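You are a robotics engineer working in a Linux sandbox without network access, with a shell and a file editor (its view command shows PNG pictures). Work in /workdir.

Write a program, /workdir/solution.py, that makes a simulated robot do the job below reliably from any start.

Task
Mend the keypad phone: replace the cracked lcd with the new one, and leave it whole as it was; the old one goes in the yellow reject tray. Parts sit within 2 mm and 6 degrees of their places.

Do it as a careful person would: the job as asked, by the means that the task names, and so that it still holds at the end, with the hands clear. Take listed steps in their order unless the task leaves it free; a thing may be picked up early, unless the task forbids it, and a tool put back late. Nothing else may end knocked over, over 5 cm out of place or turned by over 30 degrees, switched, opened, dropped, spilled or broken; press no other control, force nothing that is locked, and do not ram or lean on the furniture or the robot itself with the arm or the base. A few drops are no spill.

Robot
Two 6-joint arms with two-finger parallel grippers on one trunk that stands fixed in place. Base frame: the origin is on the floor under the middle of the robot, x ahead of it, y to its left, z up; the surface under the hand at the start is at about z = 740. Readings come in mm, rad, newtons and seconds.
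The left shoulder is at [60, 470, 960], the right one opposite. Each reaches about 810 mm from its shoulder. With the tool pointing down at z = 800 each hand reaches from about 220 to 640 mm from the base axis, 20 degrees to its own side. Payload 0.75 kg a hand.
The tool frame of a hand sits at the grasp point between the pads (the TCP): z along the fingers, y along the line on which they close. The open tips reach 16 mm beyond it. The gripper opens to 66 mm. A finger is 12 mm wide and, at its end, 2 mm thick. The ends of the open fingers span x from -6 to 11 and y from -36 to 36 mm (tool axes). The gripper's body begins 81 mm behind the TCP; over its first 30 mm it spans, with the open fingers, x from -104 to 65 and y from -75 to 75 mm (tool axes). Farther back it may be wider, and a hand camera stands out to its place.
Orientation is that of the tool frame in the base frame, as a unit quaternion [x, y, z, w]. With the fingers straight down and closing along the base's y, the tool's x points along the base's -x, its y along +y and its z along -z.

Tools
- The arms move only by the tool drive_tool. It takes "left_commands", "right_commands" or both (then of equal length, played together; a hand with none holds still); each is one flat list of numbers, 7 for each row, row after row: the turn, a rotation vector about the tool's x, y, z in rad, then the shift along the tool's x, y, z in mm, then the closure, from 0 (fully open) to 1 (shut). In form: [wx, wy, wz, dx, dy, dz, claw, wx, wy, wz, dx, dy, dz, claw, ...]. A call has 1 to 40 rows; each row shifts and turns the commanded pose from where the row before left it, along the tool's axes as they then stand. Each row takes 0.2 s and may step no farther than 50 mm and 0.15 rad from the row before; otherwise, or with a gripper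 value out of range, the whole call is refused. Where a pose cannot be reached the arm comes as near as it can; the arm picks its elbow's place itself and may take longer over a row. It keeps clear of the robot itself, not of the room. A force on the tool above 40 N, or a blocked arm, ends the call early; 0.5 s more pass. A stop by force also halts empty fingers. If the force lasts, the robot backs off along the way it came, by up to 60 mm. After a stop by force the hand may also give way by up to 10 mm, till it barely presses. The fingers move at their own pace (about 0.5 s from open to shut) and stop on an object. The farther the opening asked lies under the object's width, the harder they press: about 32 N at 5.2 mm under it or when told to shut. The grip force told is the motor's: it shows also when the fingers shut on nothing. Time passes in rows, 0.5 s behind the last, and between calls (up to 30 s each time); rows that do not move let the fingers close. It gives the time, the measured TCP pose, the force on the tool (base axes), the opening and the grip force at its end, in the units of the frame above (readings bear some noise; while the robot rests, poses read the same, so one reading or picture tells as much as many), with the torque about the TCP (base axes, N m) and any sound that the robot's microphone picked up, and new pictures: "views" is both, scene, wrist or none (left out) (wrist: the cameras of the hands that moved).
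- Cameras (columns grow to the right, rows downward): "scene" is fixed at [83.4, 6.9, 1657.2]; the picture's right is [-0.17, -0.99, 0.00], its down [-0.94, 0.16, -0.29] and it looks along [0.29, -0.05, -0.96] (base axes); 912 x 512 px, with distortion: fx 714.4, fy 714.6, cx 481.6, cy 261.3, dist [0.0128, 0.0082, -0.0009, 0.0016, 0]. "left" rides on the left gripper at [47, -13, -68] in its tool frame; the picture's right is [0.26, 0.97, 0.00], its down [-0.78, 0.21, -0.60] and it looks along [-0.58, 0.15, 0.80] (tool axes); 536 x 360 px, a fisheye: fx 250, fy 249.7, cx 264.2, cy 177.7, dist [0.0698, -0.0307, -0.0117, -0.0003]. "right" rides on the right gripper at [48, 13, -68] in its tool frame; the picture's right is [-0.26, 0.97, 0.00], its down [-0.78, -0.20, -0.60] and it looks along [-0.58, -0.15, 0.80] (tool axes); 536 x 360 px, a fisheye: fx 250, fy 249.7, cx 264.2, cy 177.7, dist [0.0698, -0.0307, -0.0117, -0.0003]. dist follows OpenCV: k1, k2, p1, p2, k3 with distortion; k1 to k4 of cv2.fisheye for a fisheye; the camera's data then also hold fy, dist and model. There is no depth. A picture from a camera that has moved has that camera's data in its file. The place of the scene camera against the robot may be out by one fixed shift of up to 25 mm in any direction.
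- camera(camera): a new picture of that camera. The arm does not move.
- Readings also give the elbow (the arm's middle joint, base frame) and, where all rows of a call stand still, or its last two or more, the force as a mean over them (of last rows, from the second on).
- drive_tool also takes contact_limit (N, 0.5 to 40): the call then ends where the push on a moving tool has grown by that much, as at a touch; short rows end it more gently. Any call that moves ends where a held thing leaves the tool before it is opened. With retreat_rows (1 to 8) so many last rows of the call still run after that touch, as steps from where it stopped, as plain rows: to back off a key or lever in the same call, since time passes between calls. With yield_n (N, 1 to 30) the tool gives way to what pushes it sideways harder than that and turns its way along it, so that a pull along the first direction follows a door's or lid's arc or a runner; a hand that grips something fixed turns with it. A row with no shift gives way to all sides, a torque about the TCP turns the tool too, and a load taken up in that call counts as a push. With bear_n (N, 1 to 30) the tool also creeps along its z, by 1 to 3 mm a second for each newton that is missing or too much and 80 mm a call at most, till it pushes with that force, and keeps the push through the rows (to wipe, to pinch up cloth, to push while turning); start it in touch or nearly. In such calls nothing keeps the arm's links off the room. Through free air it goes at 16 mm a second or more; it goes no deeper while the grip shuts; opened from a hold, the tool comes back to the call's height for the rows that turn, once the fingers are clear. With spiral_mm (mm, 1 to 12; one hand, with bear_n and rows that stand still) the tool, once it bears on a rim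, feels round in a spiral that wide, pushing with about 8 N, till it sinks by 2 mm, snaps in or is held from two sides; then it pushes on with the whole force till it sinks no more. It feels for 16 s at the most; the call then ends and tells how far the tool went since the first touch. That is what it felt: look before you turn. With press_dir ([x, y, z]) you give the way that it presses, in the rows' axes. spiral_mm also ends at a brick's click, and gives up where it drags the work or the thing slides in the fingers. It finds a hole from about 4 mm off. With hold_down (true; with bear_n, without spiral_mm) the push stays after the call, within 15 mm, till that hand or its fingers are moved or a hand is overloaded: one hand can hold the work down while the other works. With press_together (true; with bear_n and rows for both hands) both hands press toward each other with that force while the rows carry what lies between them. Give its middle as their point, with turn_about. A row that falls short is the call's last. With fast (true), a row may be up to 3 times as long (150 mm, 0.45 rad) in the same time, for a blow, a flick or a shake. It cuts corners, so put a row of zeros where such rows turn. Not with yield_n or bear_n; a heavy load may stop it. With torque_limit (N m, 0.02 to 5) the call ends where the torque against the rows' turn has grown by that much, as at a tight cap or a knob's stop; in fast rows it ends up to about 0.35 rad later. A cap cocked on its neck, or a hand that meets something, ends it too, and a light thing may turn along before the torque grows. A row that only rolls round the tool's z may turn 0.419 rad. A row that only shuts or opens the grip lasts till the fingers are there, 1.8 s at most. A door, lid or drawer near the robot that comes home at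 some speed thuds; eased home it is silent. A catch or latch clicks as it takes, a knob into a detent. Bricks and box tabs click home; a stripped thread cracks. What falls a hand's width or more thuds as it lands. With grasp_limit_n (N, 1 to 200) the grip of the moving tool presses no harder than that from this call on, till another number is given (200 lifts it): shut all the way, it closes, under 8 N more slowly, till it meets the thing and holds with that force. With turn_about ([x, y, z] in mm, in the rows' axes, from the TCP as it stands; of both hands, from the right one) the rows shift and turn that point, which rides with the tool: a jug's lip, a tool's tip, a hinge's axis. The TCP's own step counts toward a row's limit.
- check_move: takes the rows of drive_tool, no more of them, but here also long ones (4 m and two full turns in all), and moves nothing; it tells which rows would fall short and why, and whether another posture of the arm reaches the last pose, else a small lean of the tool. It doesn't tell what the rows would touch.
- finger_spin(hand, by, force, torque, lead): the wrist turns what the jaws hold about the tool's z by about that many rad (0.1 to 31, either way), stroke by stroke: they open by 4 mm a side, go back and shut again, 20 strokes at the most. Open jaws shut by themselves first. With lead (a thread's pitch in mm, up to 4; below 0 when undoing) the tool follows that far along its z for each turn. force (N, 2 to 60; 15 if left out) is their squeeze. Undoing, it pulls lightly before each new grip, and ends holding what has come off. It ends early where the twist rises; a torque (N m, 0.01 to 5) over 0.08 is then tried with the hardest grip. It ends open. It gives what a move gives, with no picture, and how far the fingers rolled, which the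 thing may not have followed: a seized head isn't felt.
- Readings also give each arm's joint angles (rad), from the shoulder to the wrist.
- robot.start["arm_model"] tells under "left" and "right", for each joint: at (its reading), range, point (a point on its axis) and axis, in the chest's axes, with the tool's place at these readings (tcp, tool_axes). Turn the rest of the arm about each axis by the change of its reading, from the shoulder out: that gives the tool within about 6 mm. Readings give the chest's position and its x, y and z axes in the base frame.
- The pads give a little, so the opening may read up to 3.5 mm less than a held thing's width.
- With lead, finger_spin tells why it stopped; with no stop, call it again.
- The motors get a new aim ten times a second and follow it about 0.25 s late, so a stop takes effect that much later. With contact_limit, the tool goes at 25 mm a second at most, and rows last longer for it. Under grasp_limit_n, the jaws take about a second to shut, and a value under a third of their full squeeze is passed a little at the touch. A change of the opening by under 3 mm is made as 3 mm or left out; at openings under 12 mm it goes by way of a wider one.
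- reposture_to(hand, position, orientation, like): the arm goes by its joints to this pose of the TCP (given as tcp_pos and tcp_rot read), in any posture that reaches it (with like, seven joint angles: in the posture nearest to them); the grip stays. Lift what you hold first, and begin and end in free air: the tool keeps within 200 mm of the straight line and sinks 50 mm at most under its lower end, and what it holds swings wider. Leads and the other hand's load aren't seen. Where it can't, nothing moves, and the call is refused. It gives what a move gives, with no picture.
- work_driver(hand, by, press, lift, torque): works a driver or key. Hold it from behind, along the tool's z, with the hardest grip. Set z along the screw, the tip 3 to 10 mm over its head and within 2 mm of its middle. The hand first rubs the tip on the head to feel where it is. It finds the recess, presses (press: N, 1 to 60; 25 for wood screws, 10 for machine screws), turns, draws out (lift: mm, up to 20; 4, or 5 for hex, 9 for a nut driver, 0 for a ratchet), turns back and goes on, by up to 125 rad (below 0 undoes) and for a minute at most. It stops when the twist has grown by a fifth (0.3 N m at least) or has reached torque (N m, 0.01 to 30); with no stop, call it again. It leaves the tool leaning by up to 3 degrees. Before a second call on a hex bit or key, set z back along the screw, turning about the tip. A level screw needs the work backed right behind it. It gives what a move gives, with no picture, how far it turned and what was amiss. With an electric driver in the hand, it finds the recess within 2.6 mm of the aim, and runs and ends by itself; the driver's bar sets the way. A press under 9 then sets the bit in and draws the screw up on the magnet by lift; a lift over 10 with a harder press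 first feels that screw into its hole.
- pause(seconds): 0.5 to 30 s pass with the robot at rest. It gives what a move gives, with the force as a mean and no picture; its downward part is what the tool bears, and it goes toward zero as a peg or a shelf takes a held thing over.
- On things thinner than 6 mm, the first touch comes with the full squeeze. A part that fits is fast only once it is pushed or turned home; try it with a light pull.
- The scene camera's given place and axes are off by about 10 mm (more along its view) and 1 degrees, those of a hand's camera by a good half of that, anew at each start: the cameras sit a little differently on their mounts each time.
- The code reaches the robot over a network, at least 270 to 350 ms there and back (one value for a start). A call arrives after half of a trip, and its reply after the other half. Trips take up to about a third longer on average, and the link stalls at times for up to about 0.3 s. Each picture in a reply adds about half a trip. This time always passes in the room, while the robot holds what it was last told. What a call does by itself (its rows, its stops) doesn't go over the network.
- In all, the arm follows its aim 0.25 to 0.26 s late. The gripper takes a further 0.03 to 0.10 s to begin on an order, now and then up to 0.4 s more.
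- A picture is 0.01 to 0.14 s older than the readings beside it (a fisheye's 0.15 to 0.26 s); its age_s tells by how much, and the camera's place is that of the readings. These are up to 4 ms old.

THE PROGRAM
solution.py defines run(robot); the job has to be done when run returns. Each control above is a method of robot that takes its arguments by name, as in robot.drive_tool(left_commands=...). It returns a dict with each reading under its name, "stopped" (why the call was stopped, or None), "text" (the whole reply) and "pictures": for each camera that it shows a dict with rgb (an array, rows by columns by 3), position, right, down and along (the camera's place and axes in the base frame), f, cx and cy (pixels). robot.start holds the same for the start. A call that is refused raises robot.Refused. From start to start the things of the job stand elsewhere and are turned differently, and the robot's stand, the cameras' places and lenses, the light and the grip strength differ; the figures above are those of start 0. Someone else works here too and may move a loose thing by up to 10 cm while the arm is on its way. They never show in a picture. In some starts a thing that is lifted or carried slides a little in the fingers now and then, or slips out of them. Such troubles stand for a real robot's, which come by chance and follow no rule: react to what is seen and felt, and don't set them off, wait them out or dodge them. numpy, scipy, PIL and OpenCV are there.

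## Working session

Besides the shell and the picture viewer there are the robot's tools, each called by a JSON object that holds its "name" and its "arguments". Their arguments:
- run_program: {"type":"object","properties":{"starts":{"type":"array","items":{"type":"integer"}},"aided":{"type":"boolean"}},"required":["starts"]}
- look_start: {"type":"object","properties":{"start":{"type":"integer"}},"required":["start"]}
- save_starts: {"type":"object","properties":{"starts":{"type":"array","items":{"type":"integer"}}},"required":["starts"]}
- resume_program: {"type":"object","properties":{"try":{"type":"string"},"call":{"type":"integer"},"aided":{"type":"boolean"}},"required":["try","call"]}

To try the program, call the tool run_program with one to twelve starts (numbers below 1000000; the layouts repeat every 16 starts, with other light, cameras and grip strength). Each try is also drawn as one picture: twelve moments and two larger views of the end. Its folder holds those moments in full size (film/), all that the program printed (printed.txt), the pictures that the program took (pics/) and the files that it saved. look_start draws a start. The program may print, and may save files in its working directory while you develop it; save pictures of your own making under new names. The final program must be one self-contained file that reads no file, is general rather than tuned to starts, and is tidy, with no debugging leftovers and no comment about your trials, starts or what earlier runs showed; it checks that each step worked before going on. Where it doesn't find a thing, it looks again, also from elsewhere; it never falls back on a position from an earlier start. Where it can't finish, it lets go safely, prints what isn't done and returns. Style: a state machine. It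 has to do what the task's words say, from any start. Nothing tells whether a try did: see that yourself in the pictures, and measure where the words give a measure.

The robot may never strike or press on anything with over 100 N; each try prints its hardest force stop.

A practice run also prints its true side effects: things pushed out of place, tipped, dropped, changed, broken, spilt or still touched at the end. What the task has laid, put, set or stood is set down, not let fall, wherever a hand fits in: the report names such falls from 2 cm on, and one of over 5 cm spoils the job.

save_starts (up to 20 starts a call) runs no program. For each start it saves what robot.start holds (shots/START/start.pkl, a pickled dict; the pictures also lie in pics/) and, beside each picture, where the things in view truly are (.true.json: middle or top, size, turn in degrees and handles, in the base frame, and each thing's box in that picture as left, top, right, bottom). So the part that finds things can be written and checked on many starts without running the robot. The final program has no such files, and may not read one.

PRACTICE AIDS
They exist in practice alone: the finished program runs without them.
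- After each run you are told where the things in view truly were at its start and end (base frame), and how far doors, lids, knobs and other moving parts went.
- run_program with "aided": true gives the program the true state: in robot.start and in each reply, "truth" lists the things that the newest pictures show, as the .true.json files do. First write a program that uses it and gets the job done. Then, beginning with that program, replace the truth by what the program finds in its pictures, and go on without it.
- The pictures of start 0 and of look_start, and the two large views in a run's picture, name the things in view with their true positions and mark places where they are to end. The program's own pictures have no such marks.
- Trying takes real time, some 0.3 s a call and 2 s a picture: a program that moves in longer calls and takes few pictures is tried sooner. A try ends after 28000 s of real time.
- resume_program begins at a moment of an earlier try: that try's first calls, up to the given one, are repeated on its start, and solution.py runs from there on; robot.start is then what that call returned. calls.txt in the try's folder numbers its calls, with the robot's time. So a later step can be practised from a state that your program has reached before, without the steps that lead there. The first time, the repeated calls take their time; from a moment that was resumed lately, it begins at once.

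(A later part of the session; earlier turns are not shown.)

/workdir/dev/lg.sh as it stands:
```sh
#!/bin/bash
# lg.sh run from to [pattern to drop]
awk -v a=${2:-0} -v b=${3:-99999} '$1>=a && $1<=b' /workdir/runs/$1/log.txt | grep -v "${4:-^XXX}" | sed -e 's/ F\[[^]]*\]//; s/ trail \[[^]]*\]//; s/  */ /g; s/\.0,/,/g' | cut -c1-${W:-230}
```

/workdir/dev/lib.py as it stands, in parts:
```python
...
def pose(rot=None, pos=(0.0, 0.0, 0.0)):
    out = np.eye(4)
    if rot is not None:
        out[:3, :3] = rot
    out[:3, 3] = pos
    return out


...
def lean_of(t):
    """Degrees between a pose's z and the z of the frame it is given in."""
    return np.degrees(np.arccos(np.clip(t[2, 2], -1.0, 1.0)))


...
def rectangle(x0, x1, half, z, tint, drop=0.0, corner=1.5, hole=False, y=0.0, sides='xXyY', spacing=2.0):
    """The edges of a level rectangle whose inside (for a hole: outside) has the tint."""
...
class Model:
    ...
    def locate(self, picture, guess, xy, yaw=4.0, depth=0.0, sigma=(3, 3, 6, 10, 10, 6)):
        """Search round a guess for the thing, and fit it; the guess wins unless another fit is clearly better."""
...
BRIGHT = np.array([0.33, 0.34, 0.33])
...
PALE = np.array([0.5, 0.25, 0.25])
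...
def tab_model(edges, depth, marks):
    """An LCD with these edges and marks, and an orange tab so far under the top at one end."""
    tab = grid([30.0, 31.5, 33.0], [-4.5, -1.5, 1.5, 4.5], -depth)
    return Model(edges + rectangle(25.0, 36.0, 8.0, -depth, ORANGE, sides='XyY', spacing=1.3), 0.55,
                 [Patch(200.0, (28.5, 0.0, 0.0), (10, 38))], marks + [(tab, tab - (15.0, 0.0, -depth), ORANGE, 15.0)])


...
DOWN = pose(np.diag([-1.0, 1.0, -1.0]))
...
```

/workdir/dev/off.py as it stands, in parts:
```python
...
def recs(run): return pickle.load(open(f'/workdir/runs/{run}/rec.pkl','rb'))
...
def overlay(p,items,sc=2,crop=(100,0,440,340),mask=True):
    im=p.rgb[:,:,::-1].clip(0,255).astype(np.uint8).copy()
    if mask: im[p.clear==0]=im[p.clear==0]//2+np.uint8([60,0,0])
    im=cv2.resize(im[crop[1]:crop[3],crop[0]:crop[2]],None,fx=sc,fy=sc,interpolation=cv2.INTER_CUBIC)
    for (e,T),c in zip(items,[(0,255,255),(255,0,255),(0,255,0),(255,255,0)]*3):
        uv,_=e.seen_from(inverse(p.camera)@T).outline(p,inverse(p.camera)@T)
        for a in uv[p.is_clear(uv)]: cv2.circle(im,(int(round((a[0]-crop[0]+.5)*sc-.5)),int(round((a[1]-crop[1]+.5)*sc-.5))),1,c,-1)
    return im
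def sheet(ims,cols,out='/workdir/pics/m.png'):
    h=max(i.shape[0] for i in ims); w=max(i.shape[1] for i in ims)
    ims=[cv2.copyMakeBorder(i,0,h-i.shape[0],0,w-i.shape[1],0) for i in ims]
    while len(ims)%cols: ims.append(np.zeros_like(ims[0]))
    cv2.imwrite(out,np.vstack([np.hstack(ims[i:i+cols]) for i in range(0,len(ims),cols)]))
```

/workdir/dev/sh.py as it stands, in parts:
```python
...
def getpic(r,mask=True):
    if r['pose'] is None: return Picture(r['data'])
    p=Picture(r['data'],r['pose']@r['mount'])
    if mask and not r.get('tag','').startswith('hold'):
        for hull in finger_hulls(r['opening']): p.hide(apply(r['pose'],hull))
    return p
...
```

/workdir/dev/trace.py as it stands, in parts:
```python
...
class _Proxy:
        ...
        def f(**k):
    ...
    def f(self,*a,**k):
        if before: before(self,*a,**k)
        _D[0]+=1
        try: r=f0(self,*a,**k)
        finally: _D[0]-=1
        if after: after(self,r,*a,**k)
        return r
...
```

```bash
cd /workdir && W=220 dev/lg.sh 041_start17 318 480
```

```text
 320 DROPPED new LCD TRUE [347, 103, 783.0] y-90.0 t1 [780, 786.0] -> TRUE [316, 109, 745.0] y-106.0 t175 [739, 750.0]
 320 MISHAP test drop 
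 320 ===== recover t 575.9 wall 257 cpu 31
 321 lift l [344.6 106.1 820.6] op 65.7 by [-0.7 1.8 20.5][0.7 0.4 -0.2]
 321 ===== fit_lcd t 578.4 wall 258 cpu 31
 322 fly l [342.5 107.9 833.5] op 65.7 goal [344.7 102.3 851.5] floor 834 lane inf strain [473.7 -35.6]
 323 land l [346.6 103.2 830.5] op 65.7 miss [-1.9 -0.9 1.0][-0.3 -0.2 0.7]
 324 SIGHT new LCD(BACK) 0.27/3x S 0.46/56x S 0.76/76 off 35.9 [315.4 109.0 747.8] yaw -102.7 rp [-4.7 -0.1] tips [-4.8 25.0 68.7] TRUE [316, 109, 745.0] y-106.0 t175 [739, 750.0]
 325 fly l [315.3 107.7 841.7] op 65.7 goal [314.7 105.5 853.8] floor 834 lane inf strain [454.4 -47.3]
 326 land l [315.4 105.7 833.8] op 65.7 miss [-0.7 -0.2 0.0][0.1 0.1 -0.5]
 327 SIGHT new LCD(BACK) 0.80/81 S 0.42/64x S 0.83/84 off 1.3 [315.1 110.2 748.4] yaw -103.1 rp [-4.1 0.4] tips [0.1 -4.0 69.0] TRUE [316, 109, 745.0] y-106.0 t175 [739, 750.0]
 327 TURNOVER new LCD [315.1 110.2 748.4] yaw -103.1 rp [-4.1 0.4]
 328 fly l [230.0 427.8 1029.5] op 65.7 goal [230.0 430.0 1030.0] floor 844 lane inf strain [321.5 13.3]
 329 fly r [308.7 82.5 844.1] op 66.0 goal [309.2 84.8 852.2] floor 834 lane inf strain [546.2 12.0]
 330 land r [308.8 84.1 828.8] op 66.0 miss [0.4 0.7 3.4][0.2 0.0 0.3]
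 331 SIGHT new LCD(BACK) 0.72/73 S 0.49/77x S 0.93/94 off 12.8 [315.0 121.9 752.0] yaw -104.6 rp [-2.6 5.5] tips [30.4 0.6 63.5] TRUE [316, 109, 745.0] y-106.0 t175 [739, 750.0]
 331 PICK new LCD right tilt -20 strain [558.0 11.3]
 333 land r [313.1 116.2 779.9] op 48.0 miss [1.7 1.8 2.8][0.5 -0.0 -0.2]
 334 SIGHT new LCD(BACK) 0.82/83 off 1.6 [316.2 120.3 751.8] yaw -104.7 rp [-2.5 5.9] tips [-0.1 -3.3 11.9] TRUE [316, 109, 745.0] y-106.0 t175 [739, 750.0]
 335 land r [317.4 116.2 777.0] op 48.0 miss [-1.4 0.3 -0.5][-0.2 0.2 -0.2]
 338 sink True r [315.1 115.5 767.0] op 48.0 miss [0.9 1.0 0.5][0.1 -0.0 -0.2] load 1.4
 339 SIGHT new LCD(BACK) 0.82/80 off 0.5 [315.9 119.8 751.8] yaw -104.7 rp [-2.5 5.9] tips [0.6 -0.4 -0.8] TRUE [316, 109, 745.0] y-106.0 t175 [739, 750.0]
 340 open 0.0 r [316.0 115.9 767.1] op 34.7 32.8
 341 lift r [315.5 116.5 780.6] op 34.7 by [-0.5 0.6 13.5][-0.0 0.4 0.2]
 342 HOLD new LCD 0.70/68 [-1.0 0.2 0.5] yaw -0.4 rp [-0.9 -0.2] TRUE [315, 110, 759.0] y-106.0 t174 [754, 765.0]
 343 fly r [317.4 -197.7 832.7] op 34.7 goal [318.7 -199.2 760.9] floor 828 lane 276 strain [333.1 58.6]
 343 LOWER new LCD [318.0 -194.6 745.5] yaw -87.4 rp [-3.7 5.4]
 344 land r [319.5 -195.3 782.4] op 34.7 miss [-0.8 -3.9 -7.5][-0.7 -0.2 0.1]
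 350 sink True r [318.2 -199.1 766.2] op 34.7 miss [0.5 -0.1 -0.3][-0.4 0.1 -0.1] load 0.4
 355 touch True r [318.3 -198.8 761.3] op 34.7 part [317.6 -194.0 746.0] yaw -87.5 rp [-3.6 6.0] load 5.1
 356 ease [0.1 -0.2 0.0][0.0 -0.0 0.2] load 0.1
 358 lift r [321.1 -198.6 783.8] op 46.8 by [2.9 0.7 22.7][0.3 -0.9 0.0]
 359 SIGHT new LCD(BACK) 0.75/76 off 5.3 [318.1 -194.4 744.9] yaw -86.8 rp [2.2 -0.2] tips [0.6 3.1 22.9] TRUE [316, -200, 742.0] y-87.0 t180 [740, 745.0]
 360 fly r [316.3 -195.4 848.1] op 46.8 goal [317.9 -190.8 850.9] floor 834 lane inf strain [387.0 46.1]
 362 land r [317.8 -192.8 831.3] op 65.7 miss [0.1 2.0 -0.4][-0.2 -0.0 0.2]
 363 SIGHT new LCD(BACK) 0.93/94 S 0.49/77x S 0.41/56x S 0.90/91 S 0.82/83 off 8.1 [314.4 -186.7 745.3] yaw -86.0 rp [1.3 1.1] tips [8.6 4.4 69.9] TRUE [316, -200, 742.0] y-87.0 t180 [740, 745.0]
 363 TAKE new LCD right 180 26 slant 25
 365 land r [309.5 -163.2 769.7] op 47.7 miss [2.7 2.4 2.9][0.8 -0.3 -0.0]
 366 SIGHT new LCD(BACK) 0.82/83 off 6.0 [311.3 -187.8 741.3] yaw -85.4 rp [0.8 -3.5] tips [-13.8 0.6 16.3] TRUE [316, -200, 742.0] y-87.0 t180 [740, 745.0]
 367 land r [309.4 -162.0 760.2] op 47.7 miss [-0.4 1.0 0.2][-0.2 -0.1 0.1]
 373 sink False r [310.4 -160.0 754.0] op 47.7 miss [-1.4 -1.0 -2.6][-0.3 0.4 0.5] load 6.4
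 374 SIGHT new LCD(BACK) 0.77/78 off 1.3 [311.6 -188.8 741.2] yaw -86.2 rp [0.8 -1.0] tips [-17.8 1.1 0.9] TRUE [316, -200, 742.0] y-87.0 t180 [740, 745.0]
 375 lift r [313.1 -156.8 768.6] op 47.7 by [2.6 3.2 14.6][0.5 -0.6 -0.0]
 376 land r [310.7 -158.8 763.2] op 47.7 miss [-1.0 -3.6 -1.6][-0.4 0.5 -0.5]
 377 land r [310.6 -162.7 761.1] op 47.7 miss [-0.9 0.3 0.5][0.0 -0.0 -0.1]
 381 sink False r [309.6 -164.0 753.8] op 48.0 miss [0.1 1.6 -1.2][0.3 -0.4 -0.2] load 5.7
 382 SIGHT new LCD(BACK) 0.79/80 off 0.5 [311.5 -188.6 741.5] yaw -86.4 rp [0.2 -1.3] tips [-14.2 -0.2 0.1] TRUE [316, -200, 742.0] y-87.0 t180 [740, 745.0]
 383 lift r [310.7 -161.8 767.5] op 47.7 by [1.1 2.1 13.7][0.3 -0.4 -0.3]
 384 land r [308.5 -163.9 761.3] op 47.7 miss [1.3 1.7 0.4][0.2 -0.3 0.2]
 391 sink False r [309.9 -161.5 754.0] op 48.0 miss [-0.1 -0.7 -1.3][0.1 -0.4 -0.1] load 6.0
 392 SIGHT new LCD(BACK) 0.78/79 off 0.4 [311.7 -188.8 741.7] yaw -86.2 rp [0.7 -1.1] tips [-16.8 0.1 -0.0] TRUE [316, -200, 742.0] y-87.0 t180 [740, 745.0]
 393 lift r [311.7 -159.3 766.9] op 47.7 by [1.7 2.2 13.0][0.5 -0.5 -0.0]
 394 land r [312.1 -161.8 762.4] op 47.7 miss [-2.3 -0.6 -0.4][-0.2 0.2 0.1]
 400 sink False r [309.3 -161.5 754.1] op 47.7 miss [0.5 -0.9 -1.1][-0.1 0.4 -0.1] load 5.4
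 401 SIGHT new LCD(BACK) 0.79/80 off 0.4 [311.3 -188.6 741.3] yaw -86.3 rp [0.5 -1.1] tips [-16.7 -0.0 0.5] TRUE [316, -200, 742.0] y-87.0 t180 [740, 745.0]
 402 lift r [310.6 -159.4 769.7] op 47.7 by [1.3 2.1 15.6][0.5 -0.3 0.1]
 402 MISHAP the fingers did not get round the new LCD 
 402 ===== recover t 713.6 wall 318 cpu 38
 403 lift r [310.8 -158.6 794.2] op 47.7 by [0.2 0.8 24.5][0.0 -0.2 -0.2]
 403 ===== fit_lcd t 715.7 wall 318 cpu 38
 404 fly r [309.1 -184.6 840.3] op 47.7 goal [311.1 -185.0 847.3] floor 834 lane inf strain [391.5 44.7]
 406 land r [309.6 -183.4 828.1] op 65.7 miss [1.5 -1.6 -0.8][-0.1 0.1 -0.1]
 407 SIGHT new LCD(BACK) 0.87/88 S 0.49/77x S 0.87/88 off 5.1 [314.4 -187.1 745.7] yaw -85.8 rp [0.8 0.6] tips [-1.0 -3.7 66.2] TRUE [316, -200, 742.0] y-87.0 t180 [740, 745.0]
 407 TURNOVER new LCD [314.4 -187.1 745.7] yaw -85.8 rp [0.8 0.6]
 408 fly r [308.9 -186.8 839.9] op 65.7 goal [314.2 -183.5 851.7] floor 834 lane inf strain [391.2 45.6]
 409 land r [314.6 -181.8 830.9] op 65.7 miss [-0.4 -1.7 0.8][-0.1 -0.1 -0.1]
 410 SIGHT new LCD(BACK) 0.92/93 S 0.49/77x S 0.41/56x S 0.92/93 S 0.82/83 off 0.8 [314.5 -186.9 745.1] yaw -85.8 rp [0.9 1.0] tips [-2.6 1.5 69.5] TRUE [316, -200, 742.0] y-87.0 t180 [740, 745.0]
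 410 PICK new LCD right tilt 0 strain [378.6 45.8]
 412 land r [313.7 -184.3 774.2] op 47.7 miss [0.4 0.7 0.0][0.1 0.1 0.2]
 413 SIGHT new LCD(BACK) 0.87/85 off 1.6 [313.9 -188.4 745.4] yaw -86.0 rp [1.1 1.3] tips [-0.9 0.5 12.5] TRUE [316, -200, 742.0] y-87.0 t180 [740, 745.0]
 414 land r [314.2 -185.3 769.3] op 47.7 miss [-0.8 0.2 -0.8][0.1 -0.1 -0.2]
 418 sink True r [313.2 -186.6 759.7] op 47.7 miss [0.2 1.5 -0.2][0.2 -0.2 -0.2] load -0.5
 419 SIGHT new LCD(BACK) 0.86/81 off 0.4 [314.1 -188.8 745.5] yaw -85.9 rp [1.1 1.5] tips [1.1 -0.5 -1.9] TRUE [316, -200, 742.0] y-87.0 t180 [740, 745.0]
 420 open 0.0 r [313.4 -186.4 759.4] op 34.7 33.3
 421 lift r [314.3 -185.9 779.3] op 34.7 by [0.9 0.5 19.9][0.4 -0.2 0.2]
 422 HOLD new LCD 0.80/72 [-1.0 0.0 2.3] yaw 0.1 rp [0.2 0.2] TRUE [317, -199, 762.0] y-87.0 t179 [759, 765.0]
 423 fly r [313.8 -194.5 814.7] op 34.7 goal [317.6 -192.4 759.3] floor 824 lane 314 strain [376.1 45.5]
 423 LOWER new LCD [318.0 -194.6 745.5] yaw -87.4 rp [1.4 1.8]
 424 land r [316.9 -192.1 773.0] op 34.7 miss [0.7 -0.3 0.3][-0.0 0.1 -0.2]
 427 sink True r [315.5 -193.9 764.9] op 34.7 miss [2.1 1.5 -0.6][0.4 -0.3 -0.3] load -1.2
 434 touch True r [316.9 -192.8 759.3] op 34.7 part [317.3 -195.1 745.5] yaw -87.2 rp [1.4 1.8] load 9.5
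 435 ease [0.2 0.1 0.1][-0.1 -0.1 -0.0] load 4.3
 437 lift r [317.7 -194.5 779.6] op 46.8 by [0.7 -1.6 20.4][0.2 0.0 -0.2]
 438 SIGHT new LCD(BACK) 0.87/85 off 0.8 [318.1 -194.6 745.5] yaw -87.4 rp [1.2 1.2] tips [2.5 0.6 18.4] TRUE [320, -206, 742.0] y-89.0 t180 [740, 745.0]
 439 fly r [315.6 -196.8 839.1] op 46.8 goal [317.9 -191.0 851.5] floor 834 lane inf strain [387.4 45.5]
 441 land r [319.0 -192.4 832.1] op 65.7 miss [-1.1 1.4 -0.6][-0.3 -0.2 0.3]
 442 SIGHT new LCD(BACK) 0.87/88 S 0.49/76x S 0.41/56x S 0.87/88 S 0.81/82 off 1.9 [318.4 -192.7 745.2] yaw -87.2 rp [1.0 1.4] tips [1.7 1.6 70.7] TRUE [320, -206, 742.0] y-89.0 t180 [740, 745.0]
 442 TAKE new LCD right 180 26 slant 25
 444 land r [314.6 -169.9 770.1] op 47.7 miss [2.3 3.0 2.5][1.0 -0.4 0.0]
 445 SIGHT new LCD(BACK) 0.81/82 off 5.6 [315.2 -193.7 741.5] yaw -86.8 rp [0.6 -3.3] tips [-13.0 1.1 16.5] TRUE [320, -206, 742.0] y-89.0 t180 [740, 745.0]
 446 land r [312.5 -167.4 759.7] op 47.7 miss [1.0 0.5 1.0][-0.2 -0.1 -0.0]
 451 sink False r [313.1 -166.6 753.7] op 48.0 miss [0.4 -0.3 -2.0][-0.2 -0.1 -0.3] load 5.3
 452 SIGHT new LCD(BACK) 0.80/81 off 1.3 [315.3 -194.6 741.1] yaw -87.7 rp [0.5 -1.2] tips [-17.2 -0.6 0.7] TRUE [320, -206, 742.0] y-89.0 t180 [740, 745.0]
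 453 lift r [315.9 -163.0 768.4] op 47.7 by [2.7 3.5 14.8][0.6 -0.6 0.1]
 454 land r [315.7 -163.6 763.9] op 47.7 miss [-1.5 -4.5 -2.6][-0.3 0.4 -0.2]
 455 land r [314.8 -170.3 761.4] op 47.7 miss [-0.6 2.2 -0.1][-0.1 -0.3 0.3]
 459 sink False r [314.1 -170.0 753.9] op 48.0 miss [0.1 1.9 -1.6][0.3 -0.4 -0.1] load 4.7
 460 SIGHT new LCD(BACK) 0.80/81 off 0.7 [315.4 -194.4 741.7] yaw -87.7 rp [0.3 -1.4] tips [-13.9 -0.2 0.0] TRUE [320, -206, 742.0] y-89.0 t180 [740, 745.0]
 461 lift r [316.2 -167.2 768.1] op 47.7 by [2.0 2.7 14.2][0.7 -0.6 0.2]
 462 land r [315.4 -168.2 760.3] op 47.7 miss [-1.1 0.3 1.6][-0.0 0.1 -0.2]
 469 sink False r [314.0 -168.8 753.9] op 48.0 miss [0.3 0.9 -1.0][0.2 -0.2 -0.5] load 6.2
 470 SIGHT new LCD(BACK) 0.79/80 off 0.1 [315.4 -194.5 741.7] yaw -87.7 rp [0.3 -1.3] tips [-15.1 -0.2 0.1] TRUE [320, -206, 742.0] y-89.0 t180 [740, 745.0]
 471 lift r [315.3 -166.2 770.5] op 47.7 by [1.3 2.6 16.6][0.4 -0.2 -0.3]
 472 land r [313.4 -166.8 764.5] op 47.7 miss [0.9 -1.2 -2.6][-0.1 0.1 0.2]
 477 sink False r [313.1 -168.4 753.8] op 48.4 miss [1.2 0.4 -0.9][0.4 -0.3 -0.4] load 5.4
 478 SIGHT new LCD(BACK) 0.77/78 off 0.2 [315.5 -194.4 741.6] yaw -87.8 rp [0.3 -1.3] tips [-15.4 -1.4 0.1] TRUE [320, -206, 742.0] y-89.0 t180 [740, 745.0]
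 479 lift r [313.4 -167.8 765.9] op 47.7 by [0.3 0.6 12.1][0.1 -0.1 -0.1]
 479 MISHAP the fingers did not get round the new LCD 
 479 ===== recover t 833.4 wall 371 cpu 45
 480 lift r [314.1 -166.7 788.8] op 47.7 by [0.7 1.1 22.9][0.2 -0.1 0.0]
 480 ===== fit_lcd t 835.5 wall 372 cpu 45
```

```bash
cd /workdir/dev && cat sh.py && python3 sh.py 041_start17:374,392 -z; cd ..; for s in 20 22 25 16; do echo == $s; grep -A9 "TAKE.* 26 slant" runs/041_start$s/log.txt | grep "TAKE\|sink\|SIGHT\|open" | head -12 | cut -c1-200; done
```

```text
# sh.py run:n,n,... run:n ... [-z]   show recorded pictures with their fits
from off import *
import sys
TH={t.name:t for t in new_things()}
def getpic(r,mask=True):
    if r['pose'] is None: return Picture(r['data'])
    p=Picture(r['data'],r['pose']@r['mount'])
    if mask and not r.get('tag','').startswith('hold'):
        for hull in finger_hulls(r['opening']): p.hide(apply(r['pose'],hull))
    return p
def rec(run,n):
    return min(recs(run),key=lambda r:abs(r['n']-n))
if __name__=='__main__':
    z='-z' in sys.argv; ims=[]
    for a in sys.argv[1:]:
        if ':' not in a: continue
        run,ns=a.split(':')
        for n in ns.split(','):
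            r=rec(run,int(n)); p=getpic(r); fs=sorted(r['fits'],key=lambda f:-f[3])[:1]
            h,w=p.rgb.shape[:2]
            im=overlay(p,[(TH[f[0]].model.edges,f[1]) for f in fs],2 if z else 1,(150,10,400,290) if z else (0,0,w,h),mask=not z)
            cv2.putText(im,f"{run} {r['n']} "+' '.join('%.2f'%f[2] for f in fs),(4,14),0,0.5,(255,255,0)); ims.append(im)
    sheet(ims,4 if z else 3)
== 20
 717    TAKE new LCD right 180 26 slant 25
 720     SIGHT new LCD(BACK) 0.78/79 off 6.4 [377.4 -334.5 742.5] yaw -90.2 rp [-0.7 -1.5] tips [-19.2 -0.6 15.5]  TRUE [385.0, -337.0, 742.0] y-87.0 t180 [740.0, 745.0]
 725     sink False r [377.5 -307.8 755.1] F[-6.7 -4.2 8.5] op 48.1 miss [0.2 -0.2 -1.5][-0.0 -0.1 -0.1] load 5.6
 726     SIGHT new LCD(BACK) 0.80/81 off 1.2 [377.9 -335.6 742.7] yaw -90.5 rp [-0.5 -1.8] tips [-17.2 -0.7 0.5]  TRUE [385.0, -337.0, 742.0] y-87.0 t180 [740.0, 745.0]
 735     sink False r [378.5 -308.4 755.2] F[-0.4 1.6 7.5] op 48.1 miss [-0.3 -0.6 -1.6][0.0 -0.1 -0.2] load 4.9
 798    TAKE new LCD right 180 26 slant 25
 801     SIGHT new LCD(BACK) 0.80/81 off 6.2 [374.9 -333.8 742.5] yaw -90.7 rp [-0.9 -1.2] tips [-19.5 -0.9 16.6]  TRUE [382.0, -336.0, 742.0] y-88.0 t180 [740.0, 745.0]
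 808     sink False r [375.8 -307.4 754.9] F[-5.9 -4.2 8.6] op 48.1 miss [-0.4 0.1 -1.2][-0.2 -0.3 -0.2] load 6.5
 809     SIGHT new LCD(BACK) 0.80/81 off 1.0 [375.6 -334.7 742.7] yaw -91.0 rp [-0.5 -1.6] tips [-16.8 -0.3 0.1]  TRUE [382.0, -336.0, 742.0] y-88.0 t180 [740.0, 745.0]
 818     sink False r [376.4 -307.6 754.9] F[-1.8 -0.3 7.3] op 48.1 miss [-0.2 -0.5 -1.2][0.0 -0.3 -0.3] load 5.9
 881    TAKE new LCD right 180 26 slant 25
 884     SIGHT new LCD(BACK) 0.81/82 off 6.3 [374.6 -334.8 742.8] yaw -90.5 rp [-0.9 -1.2] tips [-18.5 -0.6 15.3]  TRUE [382.0, -337.0, 742.0] y-88.0 t180 [740.0, 745.0]
== 22
 617    TAKE new LCD right 180 26 slant 28
 620     SIGHT new LCD(BACK) 0.84/81 off 5.9 [343.4 -247.5 747.1] yaw -95.7 rp [-0.3 -7.3] tips [-5.9 -6.6 7.3]  TRUE [334.0, -258.0, 742.0] y-104.0 t180 [740.0, 745.0]
 625     sink False r [346.4 -220.0 757.9] F[-0.6 -0.5 7.6] op 48.1 miss [-0.2 -0.1 -2.4][0.2 0.0 -0.5] load 4.7
 626     SIGHT new LCD(BACK) 0.77/78 off 1.5 [344.5 -248.6 747.4] yaw -96.2 rp [0.9 -5.4] tips [-16.8 -1.1 0.7]  TRUE [334.0, -258.0, 742.0] y-104.0 t180 [740.0, 745.0]
 632     sink False r [346.1 -223.5 758.4] F[-7.2 -6.8 7.3] op 48.1 miss [1.2 2.0 -1.7][0.6 -0.6 -0.1] load 4.8
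 697    TAKE new LCD right 180 26 slant 29
 700     SIGHT new LCD(BACK) 0.86/87 off 5.7 [342.0 -258.6 747.5] yaw -95.5 rp [-0.6 -4.6] tips [-4.5 -5.5 7.8]  TRUE [333.0, -269.0, 742.0] y-103.0 t180 [740.0, 745.0]
 708     sink False r [345.6 -230.4 757.8] F[-0.4 1.4 8.6] op 47.9 miss [-0.8 -1.2 -0.6][-0.2 0.1 -0.1] load 5.6
 709     SIGHT new LCD(BACK) 0.82/83 off 1.8 [343.8 -259.7 747.3] yaw -95.5 rp [0.7 -5.1] tips [-18.2 -1.0 0.2]  TRUE [333.0, -269.0, 742.0] y-103.0 t180 [740.0, 745.0]
 717     sink False r [346.4 -231.4 758.5] F[4.5 7.2 10.1] op 47.9 miss [-0.2 -1.2 -1.8][-0.4 0.2 -0.3] load 7.0
 771    TAKE new LCD right 180 26 slant 29
 774     SIGHT new LCD(BACK) 0.81/79 off 6.3 [342.1 -269.1 747.2] yaw -95.3 rp [-0.7 -6.8] tips [-4.4 -6.9 8.7]  TRUE [332.0, -279.0, 742.0] y-103.0 t180 [740.0, 745.0]
== 25
 653    TAKE key mat right 0 26 slant 27
 656     SIGHT key mat(BACK) 1.00/68 off 2.4 [347.8 -228.6 748.4] yaw 87.5 rp [0.0 0.2] tips [10.0 1.1 13.3]  TRUE [346.0, -231.0, 744.0] y84.0 t180 [740.0, 747.0]
 662     sink True r [349.0 -201.2 758.4] F[1.4 1.8 1.9] op 51.7 miss [-0.1 -1.2 0.3][-0.4 -0.1 0.0] load 0.1
 663     SIGHT key mat(BACK) 1.00/68 off 0.4 [348.2 -228.3 748.1] yaw 87.5 rp [0.2 0.4] tips [16.7 0.5 -2.6]  TRUE [346.0, -231.0, 744.0] y84.0 t180 [740.0, 747.0]
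 664     open 0.0 r [349.5 -202.1 758.6] F[0.7 0.2 0.3] op 37.6 33.2
1121    TAKE key mat left 180 26 slant 27
1124     SIGHT key mat(BACK) 1.00/68 off 1.8 [378.0 331.8 747.8] yaw 88.0 rp [0.0 -0.8] tips [-11.3 4.5 11.6]  
1130     sink True l [377.4 305.0 758.2] F[0.1 -0.1 1.7] op 51.7 miss [-0.3 0.4 -0.3][0.1 0.5 0.1] load -0.3
1131     SIGHT key mat(BACK) 1.00/68 off 0.5 [378.5 331.9 747.8] yaw 88.0 rp [0.0 -0.9] tips [-16.5 0.1 -2.1]  
1132     open 0.0 l [377.2 305.1 757.8] F[1.5 -1.5 3.0] op 37.6 32.6
1274    TAKE fascia right 180 26 slant 27
1277     SIGHT fascia(BACK) 0.97/273 off 2.9 [371.7 -259.8 748.1] yaw -92.5 rp [0.5 -0.5] tips [-9.9 -4.4 10.8]  TRUE [369.0, -262.0, 743.0] y-96.0 t180 [740.0, 747.0]
== 16
 474    TAKE new LCD left 0 26 slant 23
 477     SIGHT new LCD(BACK) 0.86/87 off 2.1 [364.3 256.3 744.3] yaw -87.2 rp [0.3 -3.4] tips [14.5 -1.6 13.4]  TRUE [367.0, 252.0, 742.0] y-89.0 t180 [740.0, 745.0]
 484     sink True l [364.5 232.1 757.7] F[-2.2 2.7 2.7] op 47.8 miss [1.0 -1.3 -0.1][-0.0 0.1 0.1] load 0.6
 485     SIGHT new LCD(BACK) 0.91/92 off 0.5 [364.3 256.6 744.0] yaw -87.5 rp [1.0 -3.2] tips [15.0 -0.8 -0.7]  TRUE [367.0, 252.0, 742.0] y-89.0 t180 [740.0, 745.0]
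 486     open 0.0 l [364.4 232.2 757.2] F[-4.3 3.5 2.9] op 34.7 33.4
 583    TAKE key mat left 0 26 slant 26
 586     SIGHT key mat(BACK) 1.00/68 off 2.0 [371.6 235.5 746.5] yaw -88.0 rp [0.9 -1.1] tips [13.5 -0.7 14.0]  TRUE [374.0, 239.0, 744.0] y90.0 t180 [740.0, 747.0]
 592     sink True l [371.6 210.0 756.7] F[-3.7 5.8 2.6] op 51.8 miss [0.7 -0.5 0.6][-0.4 0.1 -0.2] load 0.2
 593     SIGHT key mat(BACK) 1.00/68 off 0.4 [371.4 235.8 746.1] yaw -88.0 rp [0.9 -0.9] tips [15.9 -0.5 -2.6]  TRUE [374.0, 239.0, 744.0] y90.0 t180 [740.0, 747.0]
 594     open 0.0 l [371.8 209.9 756.5] F[-3.1 4.6 2.0] op 37.7 32.9
 684    TAKE key mat right 180 26 slant 28
 687     SIGHT key mat(BACK) 0.47/32x S 1.00/68 off 58.0 [315.1 -300.2 746.7] yaw 92.6 rp [-4.0 -0.5] tips [4.3 2.7 12.7]  TRUE [310.0, -311.0, 744.0] y-89.0 t180 [740.0, 747.0]
```

View /workdir/pics/m.png

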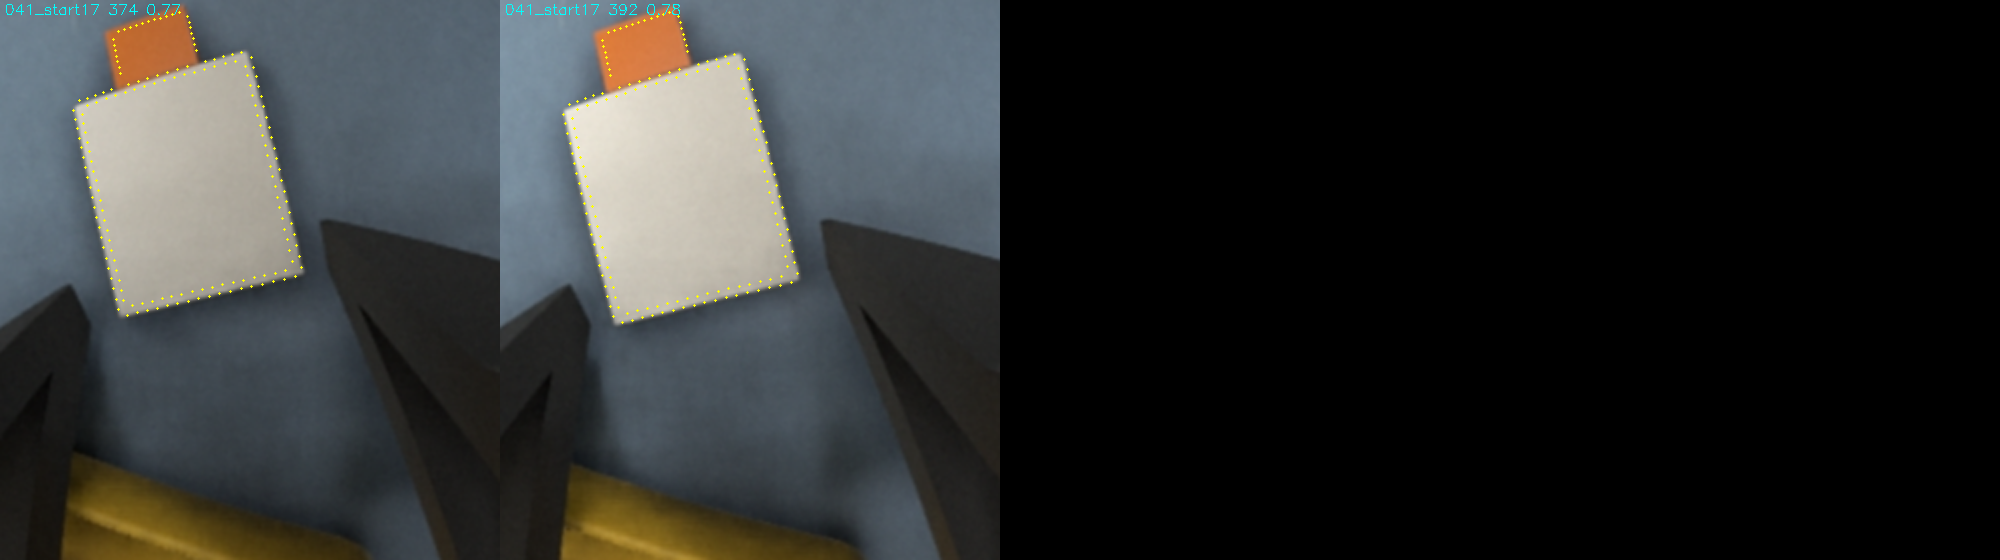

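```bash
cd /workdir && cat src/c_fit.py; cat dev/off.py
```

```text
# --------------------------------------------------------------- edge models

class Edges:
    """Points on a thing's edges, each with its direction, its outward side and the colour step there.

    drop is the height of a wall of the same colour under the edge: where the
    camera sees that wall, the step lies at the wall's foot. With a drop of NaN
    the wall's look is unknown, and the edge is left out there.
    """

    FIELDS = ('point', 'along', 'out', 'tint', 'drop')

    def __init__(self, point, along, out, tint, drop):
        self.point, self.along, self.out, self.tint, self.drop = point, along, out, tint, drop

    def __add__(self, other):
        return Edges(*(np.concatenate([getattr(self, f), getattr(other, f)]) for f in self.FIELDS))

    def __len__(self):
        return len(self.point)

    def only(self, keep):
        return Edges(*(getattr(self, f)[keep] for f in self.FIELDS))

    def seen_from(self, in_camera):
        """The edges as they show to a camera in whose frame the thing has this pose."""
        facing = ((inverse(in_camera)[:3, 3] - self.point) * self.out).sum(1) > 0
        point = self.point - np.outer(np.where(facing, self.drop, 0.0), UP)
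        return Edges(point, self.along, self.out, self.tint, self.drop).only(np.isfinite(point[:, 2]))

    def outline(self, picture, in_camera):
        """The points' pixels, and their outward normals in the picture."""
        uv, ahead, outside = picture.pixels(apply(in_camera, np.array(
            [self.point, self.point + 0.3 * self.along, self.point + 0.3 * self.out])))
        normal = unit(ahead - uv)[:, ::-1] * [1, -1]
        return uv, normal * np.where(((outside - uv) * normal).sum(1) < 0, -1, 1)[:, None]


def segment(a, b, out, tint, drop=0.0, spacing=2.0):
    a, b = np.array(a, float), np.array(b, float)
    count = max(2, int(round(np.linalg.norm(b - a) / spacing)) + 1)
    rows = np.ones((count, 1))
    return Edges(np.linspace(a, b, count), rows * unit(b - a), rows * np.array(out, float),
                 rows * np.array(tint, float), np.full(count, float(drop)))


def rectangle(x0, x1, half, z, tint, drop=0.0, corner=1.5, hole=False, y=0.0, sides='xXyY', spacing=2.0):
    """The edges of a level rectangle whose inside (for a hole: outside) has the tint."""
    s = -1.0 if hole else 1.0
    y0, y1 = y - half, y + half
    lines = {'x': ((x0, y0 + corner, z), (x0, y1 - corner, z), (-s, 0, 0)),
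             'X': ((x1, y0 + corner, z), (x1, y1 - corner, z), (s, 0, 0)),
             'y': ((x0 + corner, y0, z), (x1 - corner, y0, z), (0, -s, 0)),
             'Y': ((x0 + corner, y1, z), (x1 - corner, y1, z), (0, s, 0))}
    parts = [segment(*lines[side], tint, drop, spacing) for side in sides]
    return sum(parts[1:], parts[0])


class Fit:
    """A fitted pose, with the number of edge points in view and of those that agree."""

    def __init__(self, t, in_view, count):
        self.pose, self.in_view, self.count = t, in_view, count
        self.share = count / max(in_view, 1)
        self.merit, self.sound, self.model = count, False, None


EDGE_MIN = 10.0
LEVEL = [np.eye(4)]
LEANING = LEVEL + [turn('x', a) for a in (-55, -30, 30, 55)] + [turn('y', a) for a in (-45, -22, 22, 45)]


def refine(views, start, sigma, reaches=(6, 4, 2.5, 2), prior=None):
    """Fit one pose to the edges in (picture, edges) views.

    sigma holds the prior's spread: degrees about, and mm along, the thing's axes.
    """
    prior = start if prior is None else prior
    stiff = 1.0 / np.r_[np.radians(sigma[:3]), sigma[3:]]
    nudges = np.diag([1e-4] * 3 + [1e-2] * 3)
    nudged = [from_twist(v) for v in nudges]
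    t = start
    for reach in reaches:
        found = []
        for picture, model in views:
            to_camera = inverse(picture.camera)
            edges = model.seen_from(to_camera @ t)
            uv, normal = edges.outline(picture, to_camera @ t)
            offset, height = find_edges(picture.rgb, uv, normal, edges.tint, reach)
            goal = uv + offset[:, None] * normal
            clear = picture.is_clear(uv) & picture.is_clear(goal)
            found.append((picture, to_camera, edges.point[clear], goal[clear], normal[clear], height[clear]))
        height = np.concatenate([f[5] for f in found])
        trust = np.clip(height / (2.5 * EDGE_MIN), 0, 1) * (height > EDGE_MIN)

        def misses(at):
            return np.concatenate([((pic.pixels(apply(cam @ at, p)) - q) * n).sum(1)
                                   for pic, cam, p, q, n, _ in found])

        for scale in (0.6, 0.4, 0.25, 0.25):
            miss = misses(t)
            slope = np.array([misses(t @ n) - miss for n in nudged]).T / nudges.diagonal()
            weight = trust / (1 + (miss / (scale * max(reach, 2))) ** 2) ** 2 / 0.6 ** 2
            normal_matrix = slope.T @ (slope * weight[:, None]) + np.diag(stiff ** 2)
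            pull = slope.T @ (weight * miss) + stiff ** 2 * to_twist(inverse(prior) @ t)
            t = t @ from_twist(-np.linalg.solve(normal_matrix, pull))
    return Fit(t, len(height), int(((np.abs(misses(t)) < 0.8) & (height > EDGE_MIN)).sum()))


def best_guesses(picture, edges, guesses, keep=3, blur=1.5):
    """The poses, of many, at which the edges best meet the picture's colour steps."""
    image = cv2.GaussianBlur(picture.rgb, (0, 0), blur)
    guesses = inverse(picture.camera) @ np.asarray(guesses)
    edges = edges.seen_from(guesses[len(guesses) // 2]).only(slice(None, None, max(1, len(edges) // 80)))
    scores = []
    for chunk in np.array_split(guesses, 1 + len(guesses) // 1000):
        uv, outside = (picture.pixels(apply_each(chunk, p)) for p in (edges.point, edges.point + 0.3 * edges.out))
        step = unit(outside - uv) * 1.3 * blur
        fall = ((sample(image, uv - step) - sample(image, uv + step)) * edges.tint).sum(-1)
        scores.append((np.tanh(np.maximum(fall, -3.0) / 30.0) * picture.is_clear(uv)).sum(1))
    best = []
    for i in np.argsort(-np.concatenate(scores))[:300]:
        if all(np.abs(apply(guesses[i], edges.point) - apply(b, edges.point)).max() > 3.0 for b in best):
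            best.append(guesses[i])
            if len(best) == keep:
                break
    return [picture.camera @ b for b in best]


def spread_around(t, xy, step, yaws=(0.0,), depths=(0.0,), way=UP):
    """A grid of poses round t, in its own axes; the depths count along a way."""
    line = np.arange(-np.ceil(xy / step), np.ceil(xy / step) + 0.5) * step
    offsets = (grid(line, line)[:, None] + np.outer(depths, way)).reshape(-1, 3)
    out = np.tile(np.array([turn('z', yaw) for yaw in yaws])[:, None], (1, len(offsets), 1, 1))
    out[:, :, :3, 3] = offsets
    return t @ out.reshape(-1, 4, 4)


class Model:
    """How a thing looks: its edges, the share of them that has to show, its patches of colour and its marks.

    A mark is (points, other points, tint, least): each of the points shows more
    of the tint than three quarters of what its partner shows, by at least so much.
    """

    def __init__(self, edges, least_share, patches, marks=()):
        self.edges, self.least_share, self.patches, self.marks = edges, least_share, patches, marks

    def judged(self, picture, fit):
        faults, in_view = 0, 0
        for points, partners, tint, least in self.marks:
            (here, seen), (there, seen_too) = (picture.colours(apply(fit.pose, p)) for p in (points, partners))
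            faults += (((here - 0.75 * there) @ tint < least) & seen & seen_too).sum()
            in_view += (seen & seen_too).sum()
        fit.merit, fit.model = fit.count - 3 * faults, self
        fit.sound = (fit.share > self.least_share and fit.count > 0.3 * len(self.edges)
                     and faults <= 0.2 * in_view)
        return fit

    def locate(self, picture, guess, xy, yaw=4.0, depth=0.0, sigma=(3, 3, 6, 10, 10, 6)):
        """Search round a guess for the thing, and fit it; the guess wins unless another fit is clearly better."""
        eye = apply(inverse(guess), picture.camera[:3, 3])
        distance = np.linalg.norm(eye)
        pixel = distance / picture.focal[0]
        blur = max(np.clip(0.7 / pixel, 0.6, 1.5), xy / 18.0 / pixel)
        step = max(1.0, 2.0 * blur * pixel)
        size = np.linalg.norm(self.edges.point[:, :2], axis=1).max()
        yaws = np.linspace(-yaw, yaw, 1 + 2 * int(np.ceil(np.radians(yaw) * size / (1.5 * step))))
        depths = np.linspace(-depth, depth, 1 + 2 * int(np.ceil(depth * size / distance / (1.5 * step))))
        reaches = np.clip(np.array([2.4, 1.6, 1.0, 0.8]) / pixel, 1.5, 6.0)
        guesses = spread_around(guess, xy, step, yaws, depths, unit(eye))
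        fits = [self.judged(picture, refine([(picture, self.edges)], start, np.array(sigma, float), reaches, guess))
                for start in [guess] + best_guesses(picture, self.edges, guesses, blur=blur)]
        return max(fits, key=lambda fit: fit.merit + (0.05 * fit.count if fit is fits[0] else 0.0))

    def fit_at(self, picture, patch, blob, leans):
        """The best fit of the thing, turned any way and with one of these leans, with a patch of it at a point."""
        slack = 2.0 + 0.05 * np.sqrt(patch.area)
        ray = picture.camera[:3, 3] - blob
        distance = np.linalg.norm(ray)

        def best_from(starts):
            return max((self.locate(picture, start, slack, 4.0, 0.06 * distance, (8, 8, 10, 20, 20, 20))
                        for start in starts), key=lambda fit: fit.merit)

        depths = np.linspace(-10.0, 30.0, 1 + int(2500.0 / distance) // 4) if len(leans) > 1 else [0.0]
        turns = spread_around(shift(*blob), slack, slack / 2, np.arange(0.0, 360.0, 4.0), depths, unit(ray))
        blur = np.clip(1.2 * picture.focal[0] / distance, 0.8, 3.0)
        fit = best_from(start for lean in leans for start in best_guesses(
            picture, self.edges, turns @ lean @ shift(*-np.array(patch.place)), 1 + 2 // len(leans), blur))
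        return best_from([fit.pose, fit.pose @ turn('z', 180.0)])

    def search(self, picture, centre, radius, leans, may_be):
        """The sound fits within a square round a point, at places where the thing may be."""
        blobs = [(patch, blob) for patch in self.patches
                 for blob in patch.blobs(picture, np.array(centre, float), radius)[:12] if may_be(shift(*blob))]
        fits = [self.fit_at(picture, patch, blob, leans) for patch, blob in blobs[:12 if leans is LEVEL else 3]]
        return [fit for fit in fits if fit.sound and may_be(fit.pose)]


from lib import *
import pickle
np.set_printoptions(precision=2, suppress=True, linewidth=200)
def f1(v): return '['+' '.join(f'{a:.1f}' for a in v)+']'
def pp(t): return f1(t[:3,3])+f' yaw {yaw_of(t):.1f} rp '+f1(np.degrees([np.arcsin(t[2,1]),-np.arcsin(t[2,0])]))
def recs(run): return pickle.load(open(f'/workdir/runs/{run}/rec.pkl','rb'))
def pic(r):
    p=Picture(r['data'],r['pose']@r['mount'])
    for hull in finger_hulls(r['opening']): p.hide(apply(r['pose'],hull))
    return p
def rect(r,T,xr,yr,z=0,s=8,gamma=0.7):
    X,Y=np.meshgrid(np.arange(xr[0],xr[1],1/s),np.arange(yr[1],yr[0],-1/s))
    uv=pic(r).project(apply(T,np.stack([X,Y,X*0+z],-1))).astype(np.float32)
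    im=cv2.remap(r['data']['rgb'],uv[...,0],uv[...,1],cv2.INTER_CUBIC)[:,:,::-1]
    im=np.ascontiguousarray((255*(im/255.)**gamma).astype(np.uint8))
    for x in range(int(np.ceil(xr[0]/5))*5,int(xr[1]),5):
        u=int(round((x-xr[0])*s))
        if x%10==0: cv2.putText(im,str(x),(u-8,12),0,0.4,(0,255,255))
        for y in range(int(np.ceil(yr[0]/5))*5,int(yr[1]),5):
            v=int(round((yr[1]-y)*s)); cv2.circle(im,(u,v),1,(255,0,255),-1)
            if y%10==0: cv2.putText(im,str(y),(2,v+4),0,0.4,(0,255,255))
    return im
def overlay(p,items,sc=2,crop=(100,0,440,340),mask=True):
    im=p.rgb[:,:,::-1].clip(0,255).astype(np.uint8).copy()
    if mask: im[p.clear==0]=im[p.clear==0]//2+np.uint8([60,0,0])
    im=cv2.resize(im[crop[1]:crop[3],crop[0]:crop[2]],None,fx=sc,fy=sc,interpolation=cv2.INTER_CUBIC)
    for (e,T),c in zip(items,[(0,255,255),(255,0,255),(0,255,0),(255,255,0)]*3):
        uv,_=e.seen_from(inverse(p.camera)@T).outline(p,inverse(p.camera)@T)
        for a in uv[p.is_clear(uv)]: cv2.circle(im,(int(round((a[0]-crop[0]+.5)*sc-.5)),int(round((a[1]-crop[1]+.5)*sc-.5))),1,c,-1)
    return im
def sheet(ims,cols,out='/workdir/pics/m.png'):
    h=max(i.shape[0] for i in ims); w=max(i.shape[1] for i in ims)
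    ims=[cv2.copyMakeBorder(i,0,h-i.shape[0],0,w-i.shape[1],0) for i in ims]
    while len(ims)%cols: ims.append(np.zeros_like(ims[0]))
    cv2.imwrite(out,np.vstack([np.hstack(ims[i:i+cols]) for i in range(0,len(ims),cols)]))
```

```bash
cd /workdir/dev && cat > t44.py <<'E'
from sh import *
def bm(l,w,drop,d):
    border = rectangle(-20.6, 20.6, 16.6, 0.0, BRIGHT, corner=4.0, spacing=6.0).point
    return tab_model(rectangle(-l, l, w, 0.0, PALE,drop=drop), d, [(0.6 * border, border, BRIGHT, 25.0)])
cases={'041_start17':(359,363,366,374,382,410,413,419,438,442,445,452),'041_start20':(717,720,726,798,801,809),'041_start22':(617,620,626),'041_start16':(474,477,485)}
R={k:recs(k) for k in cases}
ims=[]
for run,ns in cases.items():
    for n in ns:
        r=min(R[run],key=lambda r:abs(r['n']-n)); p=getpic(r); f=max(r['fits'],key=lambda f:f[3])
        s=f'{run} {n} slant {lean_of(r["pose"]@DOWN):.0f} tool z {r["pose"][2,3]:.0f}'
        for a in ((22,18,0,1.7),(22,18,5.5,1.7),(22,18,np.nan,1.7),(22,18,3.,1.7)):
            m=bm(*a); g=m.locate(p,f[1],4,3,4)
            s+=' | %.2f z %.1f'%(g.share,g.pose[2,3])
            if a[2]==0 and n in(374,419,413,485): ims.append(overlay(p,[(m.edges,g.pose)],3,(170,10,370,220),mask=False))
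        print(s)
sheet(ims,4)
E
python3 t44.py
```

```text
041_start17 359 slant 26 tool z 784 | 0.77 z 744.9 | 0.70 z 744.9 | 0.83 z 744.9 | 0.77 z 745.0
041_start17 363 slant 0 tool z 831 | 0.92 z 745.3 | 0.82 z 744.9 | 0.86 z 745.2 | 0.84 z 745.2
041_start17 366 slant 26 tool z 770 | 0.78 z 741.1 | 0.78 z 741.1 | 0.78 z 741.1 | 0.78 z 741.1
041_start17 374 slant 29 tool z 754 | 0.76 z 741.3 | 0.76 z 741.3 | 0.76 z 741.3 | 0.76 z 741.3
041_start17 382 slant 27 tool z 754 | 0.79 z 741.5 | 0.79 z 741.5 | 0.79 z 741.5 | 0.79 z 741.5
041_start17 410 slant 0 tool z 831 | 0.92 z 745.1 | 0.82 z 744.5 | 0.90 z 745.1 | 0.92 z 745.1
041_start17 413 slant 1 tool z 774 | 0.87 z 745.4 | 0.78 z 744.8 | 0.83 z 745.3 | 0.79 z 745.1
041_start17 419 slant 1 tool z 760 | 0.86 z 745.5 | 0.78 z 745.5 | 0.89 z 745.4 | 0.80 z 745.2
041_start17 438 slant 2 tool z 780 | 0.88 z 745.5 | 0.75 z 744.7 | 0.86 z 745.5 | 0.80 z 745.3
041_start17 442 slant 0 tool z 832 | 0.87 z 745.2 | 0.82 z 744.4 | 0.83 z 745.1 | 0.87 z 744.8
041_start17 445 slant 26 tool z 770 | 0.84 z 741.7 | 0.84 z 741.7 | 0.84 z 741.7 | 0.84 z 741.7
041_start17 452 slant 29 tool z 754 | 0.78 z 741.1 | 0.78 z 741.1 | 0.78 z 741.1 | 0.78 z 741.1
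041_start20 717 slant 0 tool z 832 | 0.89 z 745.2 | 0.82 z 744.5 | 0.83 z 745.1 | 0.93 z 745.0
041_start20 720 slant 25 tool z 770 | 0.76 z 742.4 | 0.76 z 742.4 | 0.76 z 742.4 | 0.76 z 742.4
041_start20 726 slant 28 tool z 755 | 0.80 z 742.7 | 0.80 z 742.7 | 0.80 z 742.7 | 0.80 z 742.7
041_start20 798 slant 0 tool z 831 | 0.86 z 745.5 | 0.81 z 744.7 | 0.83 z 745.4 | 0.86 z 745.3
041_start20 801 slant 25 tool z 772 | 0.79 z 742.4 | 0.79 z 742.4 | 0.79 z 742.4 | 0.79 z 742.4
041_start20 809 slant 27 tool z 755 | 0.80 z 742.7 | 0.80 z 742.7 | 0.80 z 742.7 | 0.80 z 742.7
041_start22 617 slant 0 tool z 828 | 0.93 z 743.9 | 0.82 z 743.4 | 0.92 z 743.9 | 0.82 z 743.8
041_start22 620 slant 29 tool z 766 | 0.83 z 747.1 | 0.82 z 747.1 | 0.82 z 747.2 | 0.82 z 747.1
041_start22 626 slant 34 tool z 758 | 0.79 z 747.5 | 0.79 z 747.5 | 0.79 z 747.5 | 0.79 z 747.5
041_start16 474 slant 0 tool z 832 | 0.73 z 745.5 | 0.70 z 745.3 | 0.92 z 746.1 | 0.70 z 745.4
041_start16 477 slant 23 tool z 772 | 0.86 z 744.3 | 0.86 z 744.3 | 0.86 z 744.3 | 0.86 z 744.3
041_start16 485 slant 23 tool z 758 | 0.91 z 744.0 | 0.91 z 744.0 | 0.91 z 744.0 | 0.91 z 744.0
```

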